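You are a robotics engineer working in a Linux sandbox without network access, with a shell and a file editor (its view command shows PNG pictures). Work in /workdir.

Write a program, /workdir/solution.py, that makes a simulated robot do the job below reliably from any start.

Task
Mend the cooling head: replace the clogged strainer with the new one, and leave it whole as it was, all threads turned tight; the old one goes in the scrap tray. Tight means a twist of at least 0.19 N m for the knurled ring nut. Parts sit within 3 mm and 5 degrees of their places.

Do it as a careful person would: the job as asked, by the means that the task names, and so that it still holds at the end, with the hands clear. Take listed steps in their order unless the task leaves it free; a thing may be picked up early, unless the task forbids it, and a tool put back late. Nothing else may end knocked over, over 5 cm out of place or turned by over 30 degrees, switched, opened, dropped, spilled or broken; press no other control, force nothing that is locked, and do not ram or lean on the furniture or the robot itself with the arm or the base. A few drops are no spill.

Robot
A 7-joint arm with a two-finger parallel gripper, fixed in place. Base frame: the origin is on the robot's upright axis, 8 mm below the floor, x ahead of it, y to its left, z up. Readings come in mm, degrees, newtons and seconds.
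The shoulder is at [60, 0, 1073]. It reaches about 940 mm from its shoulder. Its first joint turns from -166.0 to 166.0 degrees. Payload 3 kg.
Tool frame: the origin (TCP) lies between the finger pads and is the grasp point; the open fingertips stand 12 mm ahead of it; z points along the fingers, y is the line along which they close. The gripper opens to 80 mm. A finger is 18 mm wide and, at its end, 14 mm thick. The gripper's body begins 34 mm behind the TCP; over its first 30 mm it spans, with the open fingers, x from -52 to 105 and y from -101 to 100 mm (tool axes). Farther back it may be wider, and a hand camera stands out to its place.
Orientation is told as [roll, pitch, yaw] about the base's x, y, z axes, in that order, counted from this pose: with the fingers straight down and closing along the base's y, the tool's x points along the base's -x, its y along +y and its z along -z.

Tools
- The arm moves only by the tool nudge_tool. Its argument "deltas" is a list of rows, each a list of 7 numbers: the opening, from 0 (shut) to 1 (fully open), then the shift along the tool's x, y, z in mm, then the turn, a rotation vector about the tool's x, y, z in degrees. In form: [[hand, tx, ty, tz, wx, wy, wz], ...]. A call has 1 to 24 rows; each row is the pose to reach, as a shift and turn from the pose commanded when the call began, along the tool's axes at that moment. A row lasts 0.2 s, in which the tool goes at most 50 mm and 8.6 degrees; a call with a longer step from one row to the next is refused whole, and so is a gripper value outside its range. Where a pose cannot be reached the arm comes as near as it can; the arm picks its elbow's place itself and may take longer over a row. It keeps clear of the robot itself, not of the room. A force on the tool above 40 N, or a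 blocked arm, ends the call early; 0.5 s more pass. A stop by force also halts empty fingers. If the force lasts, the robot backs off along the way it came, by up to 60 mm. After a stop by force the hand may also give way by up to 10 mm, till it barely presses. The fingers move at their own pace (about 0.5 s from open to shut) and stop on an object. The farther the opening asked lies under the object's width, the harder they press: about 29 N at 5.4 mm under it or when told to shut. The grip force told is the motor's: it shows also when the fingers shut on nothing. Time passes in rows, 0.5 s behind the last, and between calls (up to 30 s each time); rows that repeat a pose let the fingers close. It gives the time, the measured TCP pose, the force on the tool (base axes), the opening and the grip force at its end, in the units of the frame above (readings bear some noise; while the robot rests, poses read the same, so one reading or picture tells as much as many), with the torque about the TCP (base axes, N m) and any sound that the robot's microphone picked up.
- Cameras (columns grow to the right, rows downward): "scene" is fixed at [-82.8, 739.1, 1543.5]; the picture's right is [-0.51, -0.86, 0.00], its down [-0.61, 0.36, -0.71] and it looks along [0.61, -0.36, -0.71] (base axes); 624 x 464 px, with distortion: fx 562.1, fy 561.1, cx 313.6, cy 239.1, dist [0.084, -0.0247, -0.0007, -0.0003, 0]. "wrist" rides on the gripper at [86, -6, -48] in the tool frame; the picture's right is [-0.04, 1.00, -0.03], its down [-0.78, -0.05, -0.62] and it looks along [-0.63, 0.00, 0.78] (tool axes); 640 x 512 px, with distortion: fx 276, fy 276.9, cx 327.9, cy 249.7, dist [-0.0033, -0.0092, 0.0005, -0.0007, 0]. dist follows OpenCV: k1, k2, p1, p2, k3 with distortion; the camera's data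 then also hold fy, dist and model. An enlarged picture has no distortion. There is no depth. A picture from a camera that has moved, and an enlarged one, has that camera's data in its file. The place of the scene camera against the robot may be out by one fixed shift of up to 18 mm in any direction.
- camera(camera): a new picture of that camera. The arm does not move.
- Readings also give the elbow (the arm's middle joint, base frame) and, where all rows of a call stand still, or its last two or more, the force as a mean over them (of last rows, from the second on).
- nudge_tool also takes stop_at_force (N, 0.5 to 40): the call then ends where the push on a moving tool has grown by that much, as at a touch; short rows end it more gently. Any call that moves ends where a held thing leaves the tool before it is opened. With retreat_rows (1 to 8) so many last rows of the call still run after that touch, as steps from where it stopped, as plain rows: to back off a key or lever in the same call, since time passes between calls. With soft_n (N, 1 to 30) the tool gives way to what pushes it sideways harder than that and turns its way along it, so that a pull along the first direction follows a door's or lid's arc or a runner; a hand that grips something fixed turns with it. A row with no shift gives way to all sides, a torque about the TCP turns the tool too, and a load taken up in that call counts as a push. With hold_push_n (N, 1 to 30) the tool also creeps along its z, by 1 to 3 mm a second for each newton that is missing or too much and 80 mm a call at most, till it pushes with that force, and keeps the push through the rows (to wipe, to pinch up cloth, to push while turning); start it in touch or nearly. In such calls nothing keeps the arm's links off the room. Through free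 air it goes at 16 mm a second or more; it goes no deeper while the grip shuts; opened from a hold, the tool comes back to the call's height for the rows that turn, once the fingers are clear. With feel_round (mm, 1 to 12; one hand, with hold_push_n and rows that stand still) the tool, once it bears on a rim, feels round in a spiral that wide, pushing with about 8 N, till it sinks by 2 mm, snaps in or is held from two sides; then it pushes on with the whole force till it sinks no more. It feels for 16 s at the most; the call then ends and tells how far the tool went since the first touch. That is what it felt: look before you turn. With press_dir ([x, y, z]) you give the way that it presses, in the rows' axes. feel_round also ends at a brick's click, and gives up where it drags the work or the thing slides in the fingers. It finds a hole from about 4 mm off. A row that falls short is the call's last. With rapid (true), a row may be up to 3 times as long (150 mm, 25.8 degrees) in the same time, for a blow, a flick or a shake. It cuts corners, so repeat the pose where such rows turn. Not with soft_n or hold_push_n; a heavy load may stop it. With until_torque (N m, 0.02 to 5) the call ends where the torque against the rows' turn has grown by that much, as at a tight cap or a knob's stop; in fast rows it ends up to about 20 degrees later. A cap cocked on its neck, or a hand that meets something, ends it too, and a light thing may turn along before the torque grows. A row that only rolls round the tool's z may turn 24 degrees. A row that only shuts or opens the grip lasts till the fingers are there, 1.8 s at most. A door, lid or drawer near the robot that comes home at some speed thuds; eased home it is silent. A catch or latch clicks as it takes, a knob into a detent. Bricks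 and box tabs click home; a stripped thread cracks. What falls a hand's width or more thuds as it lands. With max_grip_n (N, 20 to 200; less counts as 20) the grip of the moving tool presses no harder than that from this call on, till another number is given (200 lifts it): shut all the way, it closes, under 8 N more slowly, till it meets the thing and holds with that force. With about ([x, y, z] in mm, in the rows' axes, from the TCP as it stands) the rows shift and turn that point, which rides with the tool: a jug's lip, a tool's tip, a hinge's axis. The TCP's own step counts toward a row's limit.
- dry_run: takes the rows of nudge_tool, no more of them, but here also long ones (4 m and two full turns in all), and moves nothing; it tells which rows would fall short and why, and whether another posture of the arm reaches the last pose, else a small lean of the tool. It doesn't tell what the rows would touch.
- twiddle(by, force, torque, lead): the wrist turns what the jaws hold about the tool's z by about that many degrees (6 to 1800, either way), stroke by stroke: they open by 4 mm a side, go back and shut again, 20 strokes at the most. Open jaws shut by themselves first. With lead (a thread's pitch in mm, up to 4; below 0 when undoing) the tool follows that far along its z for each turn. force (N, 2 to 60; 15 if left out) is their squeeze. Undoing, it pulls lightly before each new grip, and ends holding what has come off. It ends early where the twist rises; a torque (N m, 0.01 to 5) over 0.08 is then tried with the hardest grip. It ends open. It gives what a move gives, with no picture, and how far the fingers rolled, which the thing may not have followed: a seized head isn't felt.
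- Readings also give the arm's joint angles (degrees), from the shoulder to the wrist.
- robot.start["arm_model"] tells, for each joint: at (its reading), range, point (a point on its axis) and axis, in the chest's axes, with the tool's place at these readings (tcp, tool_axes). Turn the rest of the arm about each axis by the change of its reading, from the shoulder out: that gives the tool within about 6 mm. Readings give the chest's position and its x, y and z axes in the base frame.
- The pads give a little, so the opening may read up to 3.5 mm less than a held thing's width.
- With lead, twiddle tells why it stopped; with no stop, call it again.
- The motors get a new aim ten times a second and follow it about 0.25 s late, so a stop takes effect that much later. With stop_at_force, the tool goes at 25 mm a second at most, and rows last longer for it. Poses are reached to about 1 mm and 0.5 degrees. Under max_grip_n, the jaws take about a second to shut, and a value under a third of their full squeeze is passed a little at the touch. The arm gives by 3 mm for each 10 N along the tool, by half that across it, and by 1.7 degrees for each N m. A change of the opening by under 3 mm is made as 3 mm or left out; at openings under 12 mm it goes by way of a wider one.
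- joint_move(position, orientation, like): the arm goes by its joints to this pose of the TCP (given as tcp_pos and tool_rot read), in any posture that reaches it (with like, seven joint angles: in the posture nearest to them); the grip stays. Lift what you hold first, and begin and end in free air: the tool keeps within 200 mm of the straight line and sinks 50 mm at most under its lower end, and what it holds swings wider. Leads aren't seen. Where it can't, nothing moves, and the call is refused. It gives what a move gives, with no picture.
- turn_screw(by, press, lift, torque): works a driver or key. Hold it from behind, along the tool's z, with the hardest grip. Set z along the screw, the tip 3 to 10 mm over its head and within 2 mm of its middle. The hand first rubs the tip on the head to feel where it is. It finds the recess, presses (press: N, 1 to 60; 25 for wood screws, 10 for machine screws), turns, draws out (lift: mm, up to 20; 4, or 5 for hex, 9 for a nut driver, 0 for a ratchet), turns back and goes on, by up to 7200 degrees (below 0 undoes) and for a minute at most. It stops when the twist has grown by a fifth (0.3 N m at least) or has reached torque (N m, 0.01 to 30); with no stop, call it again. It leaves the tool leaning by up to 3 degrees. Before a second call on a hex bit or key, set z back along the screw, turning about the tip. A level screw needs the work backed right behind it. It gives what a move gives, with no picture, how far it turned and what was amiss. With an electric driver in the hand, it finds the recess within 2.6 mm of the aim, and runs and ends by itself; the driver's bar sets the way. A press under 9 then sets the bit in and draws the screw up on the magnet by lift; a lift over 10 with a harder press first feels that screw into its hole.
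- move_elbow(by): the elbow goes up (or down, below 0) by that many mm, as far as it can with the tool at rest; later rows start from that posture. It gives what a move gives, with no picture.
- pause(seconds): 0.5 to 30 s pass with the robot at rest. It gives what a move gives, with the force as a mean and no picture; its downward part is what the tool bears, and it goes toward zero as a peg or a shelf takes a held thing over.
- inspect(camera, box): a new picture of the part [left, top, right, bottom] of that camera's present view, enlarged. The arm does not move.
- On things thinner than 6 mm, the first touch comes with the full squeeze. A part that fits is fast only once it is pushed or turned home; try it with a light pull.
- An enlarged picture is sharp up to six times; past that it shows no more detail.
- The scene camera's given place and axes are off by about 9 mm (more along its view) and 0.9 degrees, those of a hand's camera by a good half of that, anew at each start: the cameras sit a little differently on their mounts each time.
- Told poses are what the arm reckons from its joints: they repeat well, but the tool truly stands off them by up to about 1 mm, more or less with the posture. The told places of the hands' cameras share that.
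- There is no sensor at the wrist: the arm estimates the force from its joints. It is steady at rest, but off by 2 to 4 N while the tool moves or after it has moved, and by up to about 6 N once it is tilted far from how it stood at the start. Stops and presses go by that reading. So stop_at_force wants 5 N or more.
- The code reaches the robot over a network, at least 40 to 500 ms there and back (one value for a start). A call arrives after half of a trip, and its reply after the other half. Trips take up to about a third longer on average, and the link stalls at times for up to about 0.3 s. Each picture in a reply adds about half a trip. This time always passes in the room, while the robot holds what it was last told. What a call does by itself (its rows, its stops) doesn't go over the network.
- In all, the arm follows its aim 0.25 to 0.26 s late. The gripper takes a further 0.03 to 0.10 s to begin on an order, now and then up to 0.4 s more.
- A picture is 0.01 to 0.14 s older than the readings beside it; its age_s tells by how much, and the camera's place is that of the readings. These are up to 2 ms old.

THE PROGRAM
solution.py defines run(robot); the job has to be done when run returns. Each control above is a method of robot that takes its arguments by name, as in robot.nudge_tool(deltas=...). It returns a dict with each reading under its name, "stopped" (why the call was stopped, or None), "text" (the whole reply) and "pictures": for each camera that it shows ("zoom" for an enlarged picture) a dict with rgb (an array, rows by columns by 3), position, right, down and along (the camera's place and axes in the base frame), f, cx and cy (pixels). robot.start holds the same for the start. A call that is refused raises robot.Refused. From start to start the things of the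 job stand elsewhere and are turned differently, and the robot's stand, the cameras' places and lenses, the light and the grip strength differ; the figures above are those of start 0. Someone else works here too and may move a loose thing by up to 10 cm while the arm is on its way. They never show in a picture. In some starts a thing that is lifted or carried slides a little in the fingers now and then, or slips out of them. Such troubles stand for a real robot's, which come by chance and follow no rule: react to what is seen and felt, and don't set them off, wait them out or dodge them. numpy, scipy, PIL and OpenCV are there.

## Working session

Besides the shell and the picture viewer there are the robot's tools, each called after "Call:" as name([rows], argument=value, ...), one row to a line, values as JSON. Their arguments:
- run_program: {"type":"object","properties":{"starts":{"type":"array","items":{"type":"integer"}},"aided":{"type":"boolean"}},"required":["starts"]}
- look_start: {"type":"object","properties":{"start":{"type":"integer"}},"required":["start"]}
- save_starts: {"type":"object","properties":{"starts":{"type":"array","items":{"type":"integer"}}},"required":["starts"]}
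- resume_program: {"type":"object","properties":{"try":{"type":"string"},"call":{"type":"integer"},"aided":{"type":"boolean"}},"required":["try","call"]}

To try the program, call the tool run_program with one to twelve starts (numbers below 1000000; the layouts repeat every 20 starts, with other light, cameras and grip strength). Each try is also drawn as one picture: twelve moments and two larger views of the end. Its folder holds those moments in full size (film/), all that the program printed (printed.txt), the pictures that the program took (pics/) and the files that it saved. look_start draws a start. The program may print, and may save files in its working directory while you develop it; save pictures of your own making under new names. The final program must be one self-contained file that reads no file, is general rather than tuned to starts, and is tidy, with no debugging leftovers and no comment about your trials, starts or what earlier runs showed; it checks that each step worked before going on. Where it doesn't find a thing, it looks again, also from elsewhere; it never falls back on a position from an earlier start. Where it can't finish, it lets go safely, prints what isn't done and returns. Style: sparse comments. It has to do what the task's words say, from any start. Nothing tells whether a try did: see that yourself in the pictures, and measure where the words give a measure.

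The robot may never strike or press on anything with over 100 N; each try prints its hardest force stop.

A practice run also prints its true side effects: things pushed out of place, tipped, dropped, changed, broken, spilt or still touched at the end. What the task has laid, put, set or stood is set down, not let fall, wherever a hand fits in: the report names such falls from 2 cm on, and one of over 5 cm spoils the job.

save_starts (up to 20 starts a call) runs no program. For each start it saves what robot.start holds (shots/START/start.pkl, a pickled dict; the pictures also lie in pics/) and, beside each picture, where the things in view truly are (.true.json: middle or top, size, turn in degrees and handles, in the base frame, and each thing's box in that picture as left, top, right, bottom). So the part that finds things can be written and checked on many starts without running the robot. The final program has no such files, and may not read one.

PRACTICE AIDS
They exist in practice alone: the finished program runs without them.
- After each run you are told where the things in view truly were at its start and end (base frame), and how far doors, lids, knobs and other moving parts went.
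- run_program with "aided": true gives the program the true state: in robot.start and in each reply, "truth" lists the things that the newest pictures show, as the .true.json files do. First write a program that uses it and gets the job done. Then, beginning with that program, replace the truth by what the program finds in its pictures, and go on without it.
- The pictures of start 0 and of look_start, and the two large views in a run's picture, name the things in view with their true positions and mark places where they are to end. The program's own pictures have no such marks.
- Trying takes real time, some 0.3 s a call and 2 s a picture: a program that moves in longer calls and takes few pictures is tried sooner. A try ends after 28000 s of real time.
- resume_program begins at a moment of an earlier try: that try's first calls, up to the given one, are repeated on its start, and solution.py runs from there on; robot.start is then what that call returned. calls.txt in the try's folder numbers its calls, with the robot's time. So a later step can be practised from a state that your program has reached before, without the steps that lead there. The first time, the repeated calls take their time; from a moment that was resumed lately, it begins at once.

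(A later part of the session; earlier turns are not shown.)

```bash
cd /workdir; cat dev/p0_head.py dev/p1_vision.py
```

```text
"""Replace the cooling head's strainer: nut off, cap off, swap, cap on, nut tight."""
import cv2
import numpy as np
from scipy.optimize import least_squares
from scipy.spatial.transform import Rotation

EX, EY, EZ = np.eye(3)
TOOL_DOWN = np.diag([-1.0, 1.0, -1.0])


class Failed(Exception):
    """The job cannot go on."""


class Lost(Exception):
    """The part is not in the fingers as it should be."""


def turn(axis, degrees=1.0):
    return Rotation.from_rotvec(np.asarray(axis, float) * degrees, degrees=True).as_matrix()


def turn_vector(R):
    return Rotation.from_matrix(R).as_rotvec(degrees=True)


def tool_axes(rpy):
    return Rotation.from_euler("xyz", rpy, degrees=True).as_matrix() @ TOOL_DOWN


def pointing_down(yaw):
    return turn(EZ, yaw) @ TOOL_DOWN


def unit(v):
    return v / np.maximum(np.linalg.norm(v, axis=-1, keepdims=True), 1e-9)


def norm(v):
    return np.linalg.norm(v, axis=-1)


def wrap(angle, period=360.0):
    return (angle + period / 2) % period - period / 2


def bearing(v):
    return np.degrees(np.arctan2(v[1], v[0]))


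def angle_between(a, b):
    return np.degrees(np.arccos(np.clip(unit(a) @ unit(b), -1, 1)))


def swing(a, b):
    """The smallest turn that takes direction a to direction b."""
    return turn(unit(np.cross(a, b)), angle_between(a, b))


def at_height(p, z):
    return np.array([p[0], p[1], z], float)


def grid(*axes):
    return np.stack(np.meshgrid(*axes, indexing="ij"), -1).reshape(-1, len(axes)).astype(float)


def span(half, step):
    n = int(np.ceil(half / step))
    return np.arange(-n, n + 1) * step


class Lathe:
    """A solid of revolution: an anticlockwise (radius, height) outline and its sharp rims."""

    CELL = 0.1

    def __init__(self, outline, rims, x=0.0):
        self.outline, self.rims, self.origin = np.array(outline, float), rims, x * EX
        self.low = self.outline[:, 1].min() - 1
        cells = np.round((self.outline - [0, self.low]) / self.CELL).astype(np.int32)
        mask = np.zeros(cells.max(0)[::-1] + 10, np.uint8)
        cv2.fillPoly(mask, [cells], 1)
        self.mask = cv2.erode(mask, np.ones((3, 3), np.uint8)).astype(bool)

    def contains(self, points):
        q = points - self.origin
        col = np.hypot(q[..., 0], q[..., 1]) / self.CELL + 0.5
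        row = (q[..., 2] - self.low) / self.CELL + 0.5
        rows, cols = self.mask.shape
        return self.mask[np.clip(row, 0, rows - 1).astype(int), np.minimum(col, cols - 1).astype(int)]

    def edges(self, eye, step):
        """Points and tangents of the rims and of the silhouette seen from eye."""
        eye = eye - self.origin
        points, tangents = [], []
        for r, z in self.outline[self.rims]:
            a = np.linspace(0, 2 * np.pi, max(12, int(2 * np.pi * r / step)), endpoint=False)
            points.append(np.stack([r * np.cos(a), r * np.sin(a), 0 * a + z], 1))
            tangents.append(np.stack([-np.sin(a), np.cos(a), 0 * a], 1))
        for (r0, z0), (r1, z1) in zip(self.outline, self.outline[1:]):
            if z1 - z0 < 2.5:
                continue
            cosine = (r0 + (r1 - r0) * (eye[2] - z0) / (z1 - z0)) / max(norm(eye[:2]), 1e-6)
            if abs(cosine) > 0.98:
                continue
            n = max(2, int((z1 - z0) / step))
            for a in np.arctan2(eye[1], eye[0]) + np.arccos(cosine) * np.array([1, -1]):
                out = np.array([np.cos(a), np.sin(a), 0])
                along = (r1 - r0) * out + (z1 - z0) * EZ
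                points.append(r0 * out + z0 * EZ + np.outer((np.arange(n) + 0.5) / n, along))
                tangents.append(np.tile(unit(along), (n, 1)))
        return np.vstack(points) + self.origin, np.vstack(tangents)


# Proportions of the parts in mm; their common size factor is measured at each start.
NIPPLE = [(0, 30), (3.2, 30), (3.2, 34.5), (4, 34.6), (2.77, 43.05), (0, 43.05)]
CAP = [Lathe([(11.6, 0), (17.86, 0), (17.86, 2.95), (15.1, 2.95), (15.1, 29), (13.78, 30), (0, 30),
              (0, 20), (11.6, 20)], [0, 1, 2, 3, 5]), Lathe(NIPPLE, [3, 4], 7), Lathe(NIPPLE, [3, 4], -7)]
NUT = [Lathe([(19.65, 0), (23.35, 0), (23.35, 15), (16.36, 15), (16.36, 8), (19.65, 8)], [0, 1, 2, 3])]
STRAINER = [Lathe([(7.33, 0), (9.84, 0), (10.9, 1.18), (10.9, 28.82), (9.84, 30), (7.33, 30)], [0, 1, 2, 3, 4, 5])]
NECK = [Lathe([(11.5, 0), (18.62, 0), (18.62, 10.8), (17.53, 11.8), (12.55, 11.8), (11.5, 10.6)], [1, 3, 4, 5])]
NECK_TOP, NUT_SEAT, STRAINER_SEAT = 72.0, 66.6, 59.8
HEAD_BOXES = [[(-182, -47, 0), (51, 47, 10)], [(-26, -26, 0), (26, 26, 60)],
              [(-34, -33, 0), (-27, 33, 66)], [(-168, -25, 0), (-34, 25, 59)]]


class Body:
    """A shape with the place of its foot, its axes and its size factor."""

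    def __init__(self, shape, p, R=np.eye(3), size=1.0):
        self.shape, self.p, self.R, self.size = shape, np.array(p, float), R, size
        self.height = size * max(s.outline[:, 1].max() for s in shape)
        self.radius = size * max(s.outline[:, 0].max() for s in shape)
        self.axis = R[:, 2]
        self.centre = self.p + self.axis * self.height / 2
        self.tilt = angle_between(self.axis, EZ)
        self.yaw = bearing(R[:, 0])

    def moved(self, shift=0.0, R=np.eye(3)):
        """The body turned about its centre and shifted."""
        return Body(self.shape, self.centre + shift + R @ (self.p - self.centre), R @ self.R, self.size)

    def contains(self, points):
        local = (points - self.p) @ self.R / self.size
        return np.any([s.contains(local) for s in self.shape], axis=0)

    def edges(self, view, others=(), step=1.5):
        """Edge points and tangents that nothing hides from the view."""
        eye = (view.eye - self.p) @ self.R / self.size
        points, tangents = map(np.vstack, zip(*[s.edges(eye, step) for s in self.shape]))
        points, tangents = self.p + self.size * points @ self.R.T, tangents @ self.R.T
        reach = np.cumsum(np.linspace(0.4, 1.8, 50))
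        rays = points[:, None] + unit(view.eye - points)[:, None] * reach[:, None]
        hidden = np.any([b.contains(rays).any(1) for b in (self, *others)], axis=0)
        keep = ~hidden & view.shows(points)
        return points[keep], tangents[keep]


class View:
    """An undistorted picture. mount is the camera's true shift and turn in its own axes."""

    def __init__(self, picture, mount=np.zeros(6), hand=None):
        self.focal = np.array([picture["f"], picture.get("fy", picture["f"])], float)
        self.middle = np.array([picture["cx"], picture["cy"]], float)
        self.rgb = np.ascontiguousarray(picture["rgb"], np.uint8)
        self.extent = np.array(self.rgb.shape[1::-1])
        if np.any(picture.get("dist", 0)):
            K = np.array([[self.focal[0], 0, self.middle[0]], [0, self.focal[1], self.middle[1]], [0, 0, 1]])
            maps = cv2.initUndistortRectifyMap(K, np.array(picture["dist"], float), None, K,
                                               tuple(map(int, self.extent)), cv2.CV_32FC1)
            self.rgb = cv2.remap(self.rgb, *maps, cv2.INTER_LINEAR, borderMode=cv2.BORDER_REPLICATE)
        self.told_eye = np.array(picture["position"], float)
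        self.told_axes = np.array([picture[k] for k in ("right", "down", "along")], float).T
        self.hand = hand
        self.slopes = {}
        self.remount(mount)

    def remount(self, mount):
        self.eye = self.told_eye + self.told_axes @ mount[:3]
        self.axes = self.told_axes @ turn(mount[3:])

    def project(self, points):
        q = (points - self.eye) @ self.axes
        return self.middle + self.focal * q[..., :2] / np.maximum(q[..., 2:], 1.0)

    def ray(self, pixels):
        q = (np.asarray(pixels, float) - self.middle) / self.focal
        return unit(np.concatenate([q, np.ones_like(q[..., :1])], -1) @ self.axes.T)

    def on_level(self, pixels, z):
        d = self.ray(pixels)
        return self.eye + d * (z - self.eye[2]) / np.minimum(d[..., 2:], -1e-3)

    def pixels_per_mm(self, point):
        return self.focal[0] / max((point - self.eye) @ self.axes[:, 2], 1.0)

    def shows(self, points):
        """Whether the points are in the picture and not behind the hand."""
        pixels = self.project(points)
        seen = np.all((pixels > 3) & (pixels < self.extent - 4), axis=-1)
        if self.hand is not None:
            p, R, gap = self.hand
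            eye = (self.eye - p) @ R
            way = (points - self.eye) @ R + 1e-9
            for low, high in hand_boxes(gap)[:-1]:
                a, b = (low - eye) / way, (high - eye) / way
                enter, leave = np.minimum(a, b).max(-1), np.maximum(a, b).min(-1)
                seen &= ~((enter < leave) & (enter > 0) & (enter < 1))
        return seen

    def slope(self, blur):
        """Colour gradients along columns and rows, as the contrast of a step edge."""
        blur = round(max(blur, 1.0) * 2) / 2
        if blur not in self.slopes:
            tone = cv2.GaussianBlur(np.log(self.rgb.astype(np.float32) + 25), (0, 0), blur)
            gain = np.hypot(blur, 1.2) * 2.5 / 8
            self.slopes[blur] = [cv2.Sobel(tone, cv2.CV_32F, dx, 1 - dx, scale=gain) for dx in (1, 0)]
        return self.slopes[blur]

    def normals(self, points, tangents):
        pixels = self.project(points)
        along = unit(self.project(points + 0.05 * tangents) - pixels)
        return pixels, along[..., ::-1] * [1, -1]

    def contrast(self, pixels, normals, blur):
        """Colour steps across and along the expected edges at these pixels."""
        gx, gy = (sample(g, pixels) for g in self.slope(blur))
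        nx, ny = normals[..., :1].astype(np.float32), normals[..., 1:].astype(np.float32)
        return gx * nx + gy * ny, gy * nx - gx * ny


def hand_boxes(gap):
    """Boxes in the tool frame round the fingertips, fingers, palm and camera."""
    h = gap / 2
    boxes = [[(-9, h, -9), (9, h + 15, 12)], [(-9, -h - 15, -9), (9, -h, 12)],
             [(-11, h + 6, -36), (11, h + 28, -6)], [(-11, -h - 28, -36), (11, -h - 6, -6)],
             [(-52, -101, -110), (24, 101, -34)], [(24, -35, -110), (112, 35, -32)]]
    return np.array(boxes, float)


def sample(image, pixels):
    return cv2.remap(image, pixels.astype(np.float32), None, cv2.INTER_LINEAR)


def search(view, bodies, shifts, blur_mm, others=(), keep=1):
    """Slide each body over the shifts; the placings whose edges match best, with their scores."""
    found = []
    for body in bodies:
        points, tangents = body.edges(view, others, step=3.0)
        if len(points) < 15:
            continue
        normals = view.normals(points, tangents)[1]
        blur = blur_mm * view.pixels_per_mm(body.centre)
        across, along = view.contrast(view.project(points + shifts[:, None]), normals, blur)
        edge = np.maximum(norm(across) - 1.5 * norm(along), 0)
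        score = (edge / (edge + 0.12)).sum(1) / (len(points) + 10)
        for _ in range(keep):
            best = score.argmax()
            found.append((score[best], body.moved(shifts[best])))
            score[norm(shifts - shifts[best]) < 4 * blur_mm] = 0
    return sorted(found, key=lambda f: -f[0])[:keep]


def match_edges(view, body, window_mm, others=()):
    """For each model edge point, the picture's best edge along its normal."""
    points, tangents = body.edges(view, others)
    if len(points) == 0:
        return points, np.zeros((0, 2)), np.zeros((0, 2)), np.zeros(0)
    scale = view.pixels_per_mm(body.centre)
    window = max(window_mm * scale, 2.5)
    offsets = np.linspace(-window, window, 25)
    across = along = 0
    for slide in (-0.5, 0.5, 0):
        pixels, normals = view.normals(points + slide * tangents, tangents)
        line = pixels[:, None] + offsets[:, None] * normals[:, None]
        a, b = view.contrast(line, normals[:, None], window / 8)
        across, along = across + a / 3, along + b / 3
    edge = norm(across)
    before, here, after = edge[:, :-2], edge[:, 1:-1], edge[:, 2:]
    clear = np.maximum(edge - norm(along), 0)[:, 1:-1] * ((here >= before) & (here > after))
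    merit = clear / (clear + 0.12)
    best = (merit * np.exp(-(offsets[1:-1] / window) ** 2)).argmax(1)
    pick = np.arange(len(points)), best
    bend = np.minimum(before[pick] - 2 * here[pick] + after[pick], -1e-9)
    fine = np.clip(0.5 * (before[pick] - after[pick]) / bend, -0.5, 0.5)
    offset = offsets[best + 1] + fine * (offsets[1] - offsets[0])
    local = (points - body.p) @ body.R / body.size
    return local, pixels + offset[:, None] * normals, normals, merit[pick]


def edge_errors(view, body, match):
    local, pixels, normals, _ = match
    off = view.project(body.p + body.size * local @ body.R.T) - pixels
    return (off * normals).sum(1) / view.pixels_per_mm(body.centre)


def support(views, body, others=()):
    """The share of the body's visible edges that the pictures confirm."""
    hits = []
    for view in views:
        match = match_edges(view, body, 0.7, others)
        slack = max(0.3, 1.0 / view.pixels_per_mm(body.centre))
        hits.append((abs(edge_errors(view, body, match)) < slack) & (match[3] > 0.25))
    hits = np.concatenate(hits)
    return hits.sum() / (len(hits) + 10)


def fit(views, build, spread, others=(), windows=(1.6, 1.0, 0.7, 0.5)):
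    """Adjust the parameters of build() until the body's edges lie on the pictures' edges."""
    spread = np.array(spread, float)
    x = np.zeros(len(spread))
    for window in windows:
        body = build(x)
        matches = [match_edges(view, body, window, others) for view in views]

        def errors(trial):
            body = build(trial)
            parts = [edge_errors(v, body, m) * m[3] for v, m in zip(views, matches)]
            return np.concatenate(parts + [0.1 * trial / spread])

        x = least_squares(errors, x, x_scale=spread, loss="cauchy", f_scale=window / 7, max_nfev=20).x
    return build(x), x
```

```bash
cd /workdir; cat dev/p2_colour.py dev/p3_arm.py dev/p4_job.py; cat dev/hooks.py; cat dev/build
```

```text
# Hue range in degrees, least saturation, most brightness against the bench.
COLOURS = {"blue": (190, 255, 0.45, 9), "brass": (33, 68, 0.45, 9), "red": (325, 382, 0.5, 9),
           "green": (55, 175, 0.14, 0.55)}


def colour_mask(view, colour, stricter=0.0):
    rgb = cv2.GaussianBlur(view.rgb.astype(np.float32), (0, 0), 1.0) + 1
    few = rgb[::4, ::4].reshape(-1, 3)
    greyness = few.min(1) / few.max(1)
    few = few[greyness >= min(0.72, np.quantile(greyness, 0.9))]
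    white = np.median(few[few.sum(1) >= np.quantile(few.sum(1), 0.6)], axis=0)
    hue, saturation, value = cv2.split(cv2.cvtColor(rgb / white, cv2.COLOR_RGB2HSV))
    low, high, least, most = COLOURS[colour]
    return ((hue - low) % 360 < high - low) & (saturation > least + stricter) & (value < most) & (value > 0.06)


def blobs(mask, least=6):
    """The pixels of each connected patch."""
    mask = cv2.morphologyEx(mask.astype(np.uint8), cv2.MORPH_CLOSE, np.ones((3, 3), np.uint8))
    count, labels, stats, _ = cv2.connectedComponentsWithStats(mask)
    return [np.argwhere(labels == i)[:, ::-1].astype(np.float32) for i in range(1, count) if stats[i, 4] >= least]


def colour_share(view, body, colour, others=()):
    """How much of the body's visible outline is filled with the colour."""
    points = body.edges(view, others)[0]
    if len(points) < 5:
        return 0.0
    inside = np.zeros(view.rgb.shape[:2], np.uint8)
    cv2.fillConvexPoly(inside, cv2.convexHull(view.project(points).astype(np.int32)), 1)
    return colour_mask(view, colour)[inside > 0].mean()


def nipples(cap):
    return Body(CAP[1:], cap.p, cap.R, cap.size)


def closed_head(nut_rise=0.0):
    """The cap with the nut round it, as one shape."""
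    return CAP + [Lathe(NUT[0].outline + [0, NUT_SEAT - NECK_TOP + nut_rise], NUT[0].rims)]


def view_shifts(view, point, across, step, deep, deep_step):
    """A grid of shifts across and along the line of sight to the point."""
    sight = unit(point - view.eye)
    axes = swing(view.axes[:, 2], sight) @ view.axes
    return grid(span(across, step), span(across, step), span(deep, deep_step)) @ axes.T


def match_head(view, guess, across, deep, spins):
    shifts = view_shifts(view, guess.centre, across, 1.25, deep, max(deep / 6, 3))
    found = search(view, [guess.moved(R=turn(EZ, a)) for a in spins], shifts, 0.8)
    if not found:
        return 0.0, guess
    start = found[0][1]
    body = fit([view], lambda x: start.moved(x[:3], turn(EZ, x[3])), [deep, deep, deep, 10])[0]
    return support([view], body), body


def calibrate(views, head, mount, cap_foot=None):
    """Fit the head's place and size and the camera's mount to several views of the closed head."""
    spread = np.array([6, 6, 6, 0.6, 0.6, 0.6, 30, 30, 30 if cap_foot is None else 0.002, 10, 0.05])
    prior = np.array([*np.zeros(6), *head.p[:2], cap_foot or head.p[2], head.yaw, head.size])

    def build(x):
        for view in views:
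            view.remount(x[:6])
        return Body(head.shape, x[6:9], turn(EZ, x[9]), x[10])

    def solve(x, matches, scale):
        def errors(trial):
            body = build(trial)
            parts = [edge_errors(v, body, m) * m[3] for v, m in zip(views, matches)]
            return np.concatenate(parts + [0.3 * (trial - prior) / spread])
        return least_squares(errors, x, x_scale=np.maximum(spread, 0.05), loss="soft_l1", f_scale=scale).x

    x = np.concatenate([mount, prior[6:]])
    alone = [match_head(view, head, 14, 18, [0])[1] for view in views]
    x = solve(x, [match_edges(view, body, 0.7) for view, body in zip(views, alone)], 0.3)
    for window in (1.0, 0.6, 0.5):
        body = build(x)
        x = solve(x, [match_edges(view, body, window) for view in views], 0.06)
    return build(x), x[:6]


class Arm:
    """Moves in the base frame and takes pictures."""

    def __init__(self, robot):
        self.robot, self.state = robot, robot.start
        self.p, self.R = self.pose()
        self.opening = 80.0
        self.mount = np.zeros(6)
        self.shoulder = np.array(robot.start["chest position"]) + robot.start["arm_model"]["point"][0]
        self.idle_twists = []

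    def pose(self):
        return np.array(self.state["tcp_pos"], float), tool_axes(self.state["tool_rot"])

    def gap(self):
        return self.state["finger_gap"]

    def twist(self):
        """The torque that resists a clockwise turn, less what the arm reads when it is free."""
        return self.state["wrist_torque"][2] - np.median(self.idle_twists[-40:])

    def outward(self, p):
        return bearing(p - self.shoulder)

    def split(self, p, R):
        """Lean and yaw of the tool, the yaw counted within the wrist's range."""
        lean = swing(-EZ, R[:, 2])
        middle = self.outward(p) + 45
        return turn_vector(lean), middle + wrap(bearing(-lean.T @ R[:, 0]) - middle)

    def line(self, start, end, step, turn_step=7.5):
        (lean0, yaw0), (lean1, yaw1) = self.split(*start), self.split(*end)
        n = max(norm(end[0] - start[0]) / step, (norm(lean1 - lean0) + abs(yaw1 - yaw0)) / turn_step, 1)
        return [(start[0] + t * (end[0] - start[0]),
                 turn(lean0 + t * (lean1 - lean0)) @ pointing_down(yaw0 + t * (yaw1 - yaw0)))
                for t in np.linspace(0, 1, int(np.ceil(n)) + 1)[1:]]

    def row(self, p, R):
        return [self.opening / 80, *map(float, (p - self.p) @ self.R), *map(float, turn_vector(self.R.T @ R))]

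    def send(self, rows, p, R, **limits):
        """Run rows that end at p, R and keep track of the commanded pose. False if they ended early."""
        self.state = self.robot.nudge_tool(deltas=rows, **limits)
        at, axes = self.pose()
        stopped = self.state["stopped"] or ""
        if "on the row's line" in stopped and norm(turn_vector(self.R.T @ R)) < 1:
            way = unit(p - self.p)
            p = self.p + way * ((at - self.p) @ way)
        elif stopped:
            p, R = at, axes
        short = norm(at - p) > 7 or norm(turn_vector(R.T @ axes)) > 3 or "out of reach" in self.state["text"]
        self.p, self.R = (at, axes) if short else (p, R)
        if not (stopped or short) and norm(np.array(self.state["contact_force"])) < 4 and norm(at - p) < 2:
            self.p, self.R = p + 0.25 * (at - p), R @ turn(turn_vector(R.T @ axes), 0.2)
            if self.opening > 0 and R[2, 2] < -0.99:
                self.idle_twists.append(self.state["wrist_torque"][2])
        return not (stopped or short)

    def move(self, p, R=None, step=40.0, **limits):
        poses = self.line((self.p, self.R), (np.array(p, float), self.R if R is None else R), step)
        while poses:
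            part, poses = poses[:22], poses[22:]
            if not self.send([self.row(*pose) for pose in part], *part[-1], **limits):
                return False
        return True

    def roll(self, degrees, step=22.0, **limits):
        """Turn about the tool's z; above 0 is clockwise as seen from the wrist."""
        angles = np.linspace(0, degrees, int(np.ceil(abs(degrees) / step)) + 1)[1:]
        rows = [[self.opening / 80, 0, 0, 0, 0, 0, float(a)] for a in angles]
        return self.send(rows, self.p, self.R @ turn(EZ, degrees), **limits)

    def jaws(self, opening):
        self.opening = float(np.clip(opening, 0, 80))
        self.send([self.row(self.p, self.R)] * 3, self.p, self.R)

    def look(self, camera="wrist"):
        picture = self.robot.camera(camera=camera)["pictures"][camera]
        return self.as_view(picture, camera)

    def as_view(self, picture, camera):
        return View(picture, self.mount, (*self.pose(), self.gap())) if camera == "wrist" else View(picture)

    def zoom(self, point, radius, camera="wrist"):
        """An enlarged picture of the ball of that radius round the point."""
        start = self.robot.start
        data = start["pictures"][camera]
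        lens = View(data, self.mount if camera == "wrist" else np.zeros(6))
        if camera == "wrist":
            p, R = self.pose()
            point = start["tcp_pos"] + tool_axes(start["tool_rot"]) @ R.T @ (point - p)
        ball = (point + radius * unit(grid(*[(-1, 0, 1)] * 3)) - lens.eye) @ lens.axes
        flat = np.clip(ball[:, :2] / np.maximum(ball[:, 2:], 1), -1.5, 1.5)
        k1, k2 = data["dist"][:2]
        r2 = (flat ** 2).sum(1, keepdims=True)
        pixels = lens.middle + lens.focal * flat * (1 + k1 * r2 + k2 * r2 ** 2)
        half = lens.extent / 2 * np.clip((np.ptp(pixels, axis=0) / lens.extent).max(), 1 / 6, 1)
        middle = np.clip((pixels.min(0) + pixels.max(0)) / 2, half, lens.extent - half)
        box = [int(round(v)) for v in (*(middle - half), *(middle + half))]
        return self.as_view(self.robot.inspect(camera=camera, box=box)["pictures"]["zoom"], camera)


class Job:
    def __init__(self, robot):
        self.arm = Arm(robot)

    def go(self, p, R=None, **how):
        if not self.arm.move(p, R, **how):
            raise Failed("the arm was stopped on its way")

    def spot_head(self, camera):
        """Look among the blue patches for the nut with the cap in it."""
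        view = self.arm.look(camera)
        guesses = []
        for pixels in blobs(colour_mask(view, "blue"), 25):
            middle, sides, _ = cv2.minAreaRect(pixels)
            sight = view.ray(middle)
            rays = view.ray(pixels)
            width = np.ptp(rays @ unit(np.cross(sight, EZ))) + 0.5 / view.focal[0]
            point = view.eye + sight * 49 / width
            if norm(point - self.arm.shoulder) < 1100 and min(sides) > 0.35 * max(sides):
                guesses.append(point)
        best = 0.0, None
        for point in sorted(guesses, key=lambda p: norm(view.project(p) - view.extent / 2))[:5]:
            close = self.arm.zoom(point + 12 * EZ, 50, camera)
            guess = Body(closed_head(), point - 3 * EZ, size=1.03)
            score, head = match_head(close, guess, 12, 0.18 * norm(point - view.eye), range(0, 180, 20))
            if score > best[0] and colour_share(close, nipples(head), "brass") > 0.3:
                best = score, head
            if best[0] > 0.7:
                break
        return best[1] if best[0] > 0.55 else None

    def find_head(self):
        arm = self.arm
        height = arm.p[2]
        for sweep in (0, 45, -45, 90, -90, 0):
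            head = self.spot_head("scene")
            if head is not None:
                yaw = arm.outward(head.p)
                self.go(at_height(head.p - 130 * turn(EZ, yaw) @ EX, height), pointing_down(yaw))
                head = self.spot_head("wrist")
            if head is None:
                self.go(at_height(arm.shoulder + 480 * turn(EZ, sweep) @ EX, height), pointing_down(sweep))
                head = self.spot_head("wrist")
            if head is not None:
                return head
        raise Failed("the cooling head was not found")

    def measure_head(self, head):
        """Fix the neck's axis by views from all round, and its height by a touch on the nut."""
        arm = self.arm
        out = arm.outward(head.p)
        self.go(head.p + 130 * EZ, pointing_down(out))
        views = [arm.zoom(head.centre, 55)]
        head = match_head(views[0], head, 22, 30, [-10, 0, 10])[1]
        for yaw, aside in ((0, 45), (80, 0), (160, 0), (0, -45), (-80, 0)):
            self.go(head.p + turn(EZ, out) @ [0, aside, 80], pointing_down(out + yaw))
            views.append(arm.zoom(head.centre - 4 * EZ, 42))
        head, arm.mount = calibrate(views, head, arm.mount)
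        log('cal', head.p, head.yaw, head.size, arm.mount, [round(support([v], head), 2) for v in views])
        arm.opening = 37 * head.size
        nut_top = (NUT_SEAT + 15 - NECK_TOP) * head.size
        self.go(head.p + 66 * EZ, pointing_down(out))
        self.go(head.p + (nut_top + 27) * EZ, stop_at_force=10)
        arm.move(head.p + (nut_top - 3) * EZ, step=1.5, stop_at_force=7)
        shift = arm.pose()[0][2] - 12.1 - nut_top - head.p[2]
        arm.mount[:3] += shift * EZ @ views[0].told_axes
        head = head.moved(shift * EZ)
        log('touch', shift, head.p, arm.mount)
        return head


def run(robot):
    job = Job(robot); arm = job.arm
    head = job.find_head(); log('found', head.p, head.yaw)
    head = job.measure_head(head)
    out = arm.outward(head.p); yaw = out + wrap(head.yaw + 90 - out, 180); F = turn(EZ, yaw); o = head.p - 72 * head.size * EZ
    job.go(head.p + 90 * EZ); arm.opening = 80
    for d in ((-200, 0, 430), (-200, 70, 430), (-200, -70, 430), (-245, 0, 385), (-155, 0, 475)):
        job.go(o + F @ d, turn(F @ EY, -18) @ pointing_down(yaw)); TAG[0] = 'stereo'; arm.look()
    for d in ((-60, -60, 300), (-20, -160, 250), (-20, 60, 250)):
        job.go(o + F @ d, pointing_down(yaw)); TAG[0] = 'over'; arm.look()
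    sc = View(robot.start['pictures']['scene'])
    p = o + F @ [-100, 0, 200]; sight = unit(p - sc.eye); y = bearing(sight) + 90; y = out + wrap(y - out - 20, 180) + 20
    R = pointing_down(y); R = swing(R[:, 1] * np.sign(R[:, 1] @ sight), sight) @ R
    arm.move(p, R); TAG[0] = 'hand'; arm.zoom(p - 90 * R[:, 2] + 20 * R[:, 0], 130, 'scene')
    job.go(p, pointing_down(yaw))
    for q, R in ((p + F @ [100, 0, -100], pointing_down(yaw)), (p + F @ [400, 0, -100], pointing_down(yaw)), (p, pointing_down(yaw - 170))):
        r = robot.dry_run(deltas=[arm.row(q, R)]); log({k: v for k, v in r.items() if k != 'truth'})
    arm.roll(-190); arm.roll(240)


# ---- development hooks
import pickle, time, traceback
np.set_printoptions(precision=2, suppress=True, linewidth=200, legacy='1.25')
LOG = open('log.txt', 'w'); TAG = ['']
def log(*a): print(*a, file=LOG, flush=True)
class Spy:
    def __init__(s, robot): s.r = robot; s.start = robot.start; s.last = robot.start; s.n = 0; s.calls = 0; s.truth = {}
    def __getattr__(s, name):
        def call(**kw):
            r = getattr(s.r, name)(**kw); s.calls += 1
            who = '/'.join(f.name for f in traceback.extract_stack()[:-1] if f.name not in ('run', '<module>', '_run_code', '_run_module_as_main', 'send', 'go', 'wrapped', '<lambda>', '<listcomp>'))
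            for t in r.get('truth') or []: s.truth[t['name']] = t
            if name in ('camera', 'inspect'):
                s.n += 1; d = dict(r['pictures']['zoom' if name == 'inspect' else kw['camera']])
                d['png'] = cv2.imencode('.png', d.pop('rgb'))[1]; d['truth'] = r.get('truth'); d['camera'] = kw['camera']; d['who'] = who; d['mount'] = s.job.arm.mount.copy()
                d['state'] = {k: v for k, v in s.last.items() if k not in ('pictures', 'text', 'truth')}
                pickle.dump(d, open(f'pic_{s.n:02d}_{TAG[0] or name}.pkl', 'wb'))
                log(f'  #{s.calls} pic', s.n, who, [(t['name'][:5], t['centre'], t['yaw'], t['tilt']) for t in r.get('truth') or [] if 'ring nut' in t['name'] or 'water cap' in t['name'] or 'strainer' in t['name']])
            elif name == 'dry_run':
                log(f'  #{s.calls} dry', r['text'][:200].replace('\n', ' '))
            else:
                s.last = l = r
                extra = [x[:150] for x in l['text'].split('\n') if x.split(':')[0] not in ('time','tcp_pos','tool_rot','contact_force','wrist_torque','finger_gap','grasp_force','joint angles','elbow','chest position','chest axes','mean force',"joints allow a turn about the tool's z of")]
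                log(f'  #{s.calls}', who, 't', l['time'], 'p', l['tcp_pos'], 'rot', l['tool_rot'], 'F', l['contact_force'], 'Tz', l['wrist_torque'][2], 'gap', l['finger_gap'], l['grasp_force'], 'q7', l['joint angles'][6], extra or '')
            return r
        return call
_run = run; _init = Job.__init__
def _job_init(self, robot):
    robot.job = self; _init(self, robot)
Job.__init__ = _job_init
def run(robot):
    global SPY
    SPY = Spy(robot); _run(SPY); log('cpu', time.process_time())
#!/bin/bash
cd /workdir/dev; cat p0_head.py p1_vision.py p2_colour.py p3_arm.py p4_job.py "$@" > ../solution.py; python3 -m py_compile ../solution.py
```

```bash
cd /workdir; ls runs; for s in 15 22 17; do echo == $s; grep -v "^  #" runs/011_start$s/log.txt | cut -c1-900; done; tail -n 4 runs/011_start15/log.txt | cut -c1-500
```

```text
002_start6
003_start6
004_start6
005_start6
006_start6
008_start0
008_start12
009_start0
010_start12
010_start3
010_start9
011_start15
011_start17
011_start22
== 15
found [672.51 312.36 811.99] 133.16091372736574
cal [681.3  308.94 815.98] 133.3498890615779 1.0572520275344894 [ -6.5    5.19 -10.54  -0.17  -0.08  -0.06] [0.76, 0.85, 0.78, 0.77, 0.78, 0.84]
touch -11.232085603580458 [681.3  308.94 804.75] [-6.08 -0.3  -0.75 -0.17 -0.08 -0.06]
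{'stopped': None, 'text': 'every row is in reach', 'every row is in reach': '', 'pictures': {}}
{'stopped': None, 'text': 'would fall short: row 1 (row 1: the arm is stretched; short by 188.0 mm and 0.0 degrees; no clear posture reaches the last pose from here)', 'would fall short': 'row 1 (row 1: the arm is stretched; short by 188.0 mm and 0.0 degrees; no clear posture reaches the last pose from here)', 'pictures': {}}
{'stopped': None, 'text': 'every row is in reach', 'every row is in reach': '', 'pictures': {}}
cpu 7.06507909
== 22
found [521.82 508.17 794.76] 148.0606906432095
cal [513.95 509.53 801.79] 148.24267449135638 1.018699725157639 [ 6.55  1.38 -4.83  0.07  0.08 -0.22] [0.75, 0.84, 0.8, 0.79, 0.77, 0.82]
touch -4.468990394415755 [513.95 509.53 797.32] [ 6.55 -0.95 -1.02  0.07  0.08 -0.22]
{'stopped': None, 'text': 'every row is in reach', 'every row is in reach': '', 'pictures': {}}
{'stopped': None, 'text': 'would fall short: row 1 (row 1: the arm is stretched; short by 179.0 mm and 0.0 degrees; no clear posture reaches the last pose from here)', 'would fall short': 'row 1 (row 1: the arm is stretched; short by 179.0 mm and 0.0 degrees; no clear posture reaches the last pose from here)', 'pictures': {}}
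{'stopped': None, 'text': 'every row is in reach', 'every row is in reach': '', 'pictures': {}}
cpu 6.94931777
== 17
found [559.01 383.92 825.36] 139.23393006174726
cal [566.49 394.9  784.46] 138.51886961876792 1.0732136624060715 [  5.16 -11.94  24.8    0.28   0.6    0.54] [0.78, 0.82, 0.82, 0.82, 0.78, 0.87]
touch 14.033548476247688 [566.49 394.9  798.5 ] [ 3.71 -3.42 13.75  0.28  0.6   0.54]
{'stopped': None, 'text': 'every row is in reach', 'every row is in reach': '', 'pictures': {}}
{'stopped': None, 'text': 'would fall short: row 1 (row 1: the arm is stretched; short by 137.0 mm and 0.0 degrees; no clear posture reaches the last pose from here)', 'would fall short': 'row 1 (row 1: the arm is stretched; short by 137.0 mm and 0.0 degrees; no clear posture reaches the last pose from here)', 'pictures': {}}
{'stopped': None, 'text': 'every row is in reach', 'every row is in reach': '', 'pictures': {}}
cpu 19.11167089
{'stopped': None, 'text': 'every row is in reach', 'every row is in reach': '', 'pictures': {}}
  #44 roll t 65.4 p [609.0, 240.8, 928.4] rot [0.1, 0.0, -126.1] F [-1.2, -0.6, 0.4] Tz -0.08 gap 79.4 0.1 q7 -209.0 
  #45 roll t 68.3 p [608.8, 240.6, 928.2] rot [0.2, 0.0, -6.9] F [0.2, -0.5, 0.6] Tz 0.05 gap 79.4 0.1 q7 21.0 
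cpu 7.06507909
```

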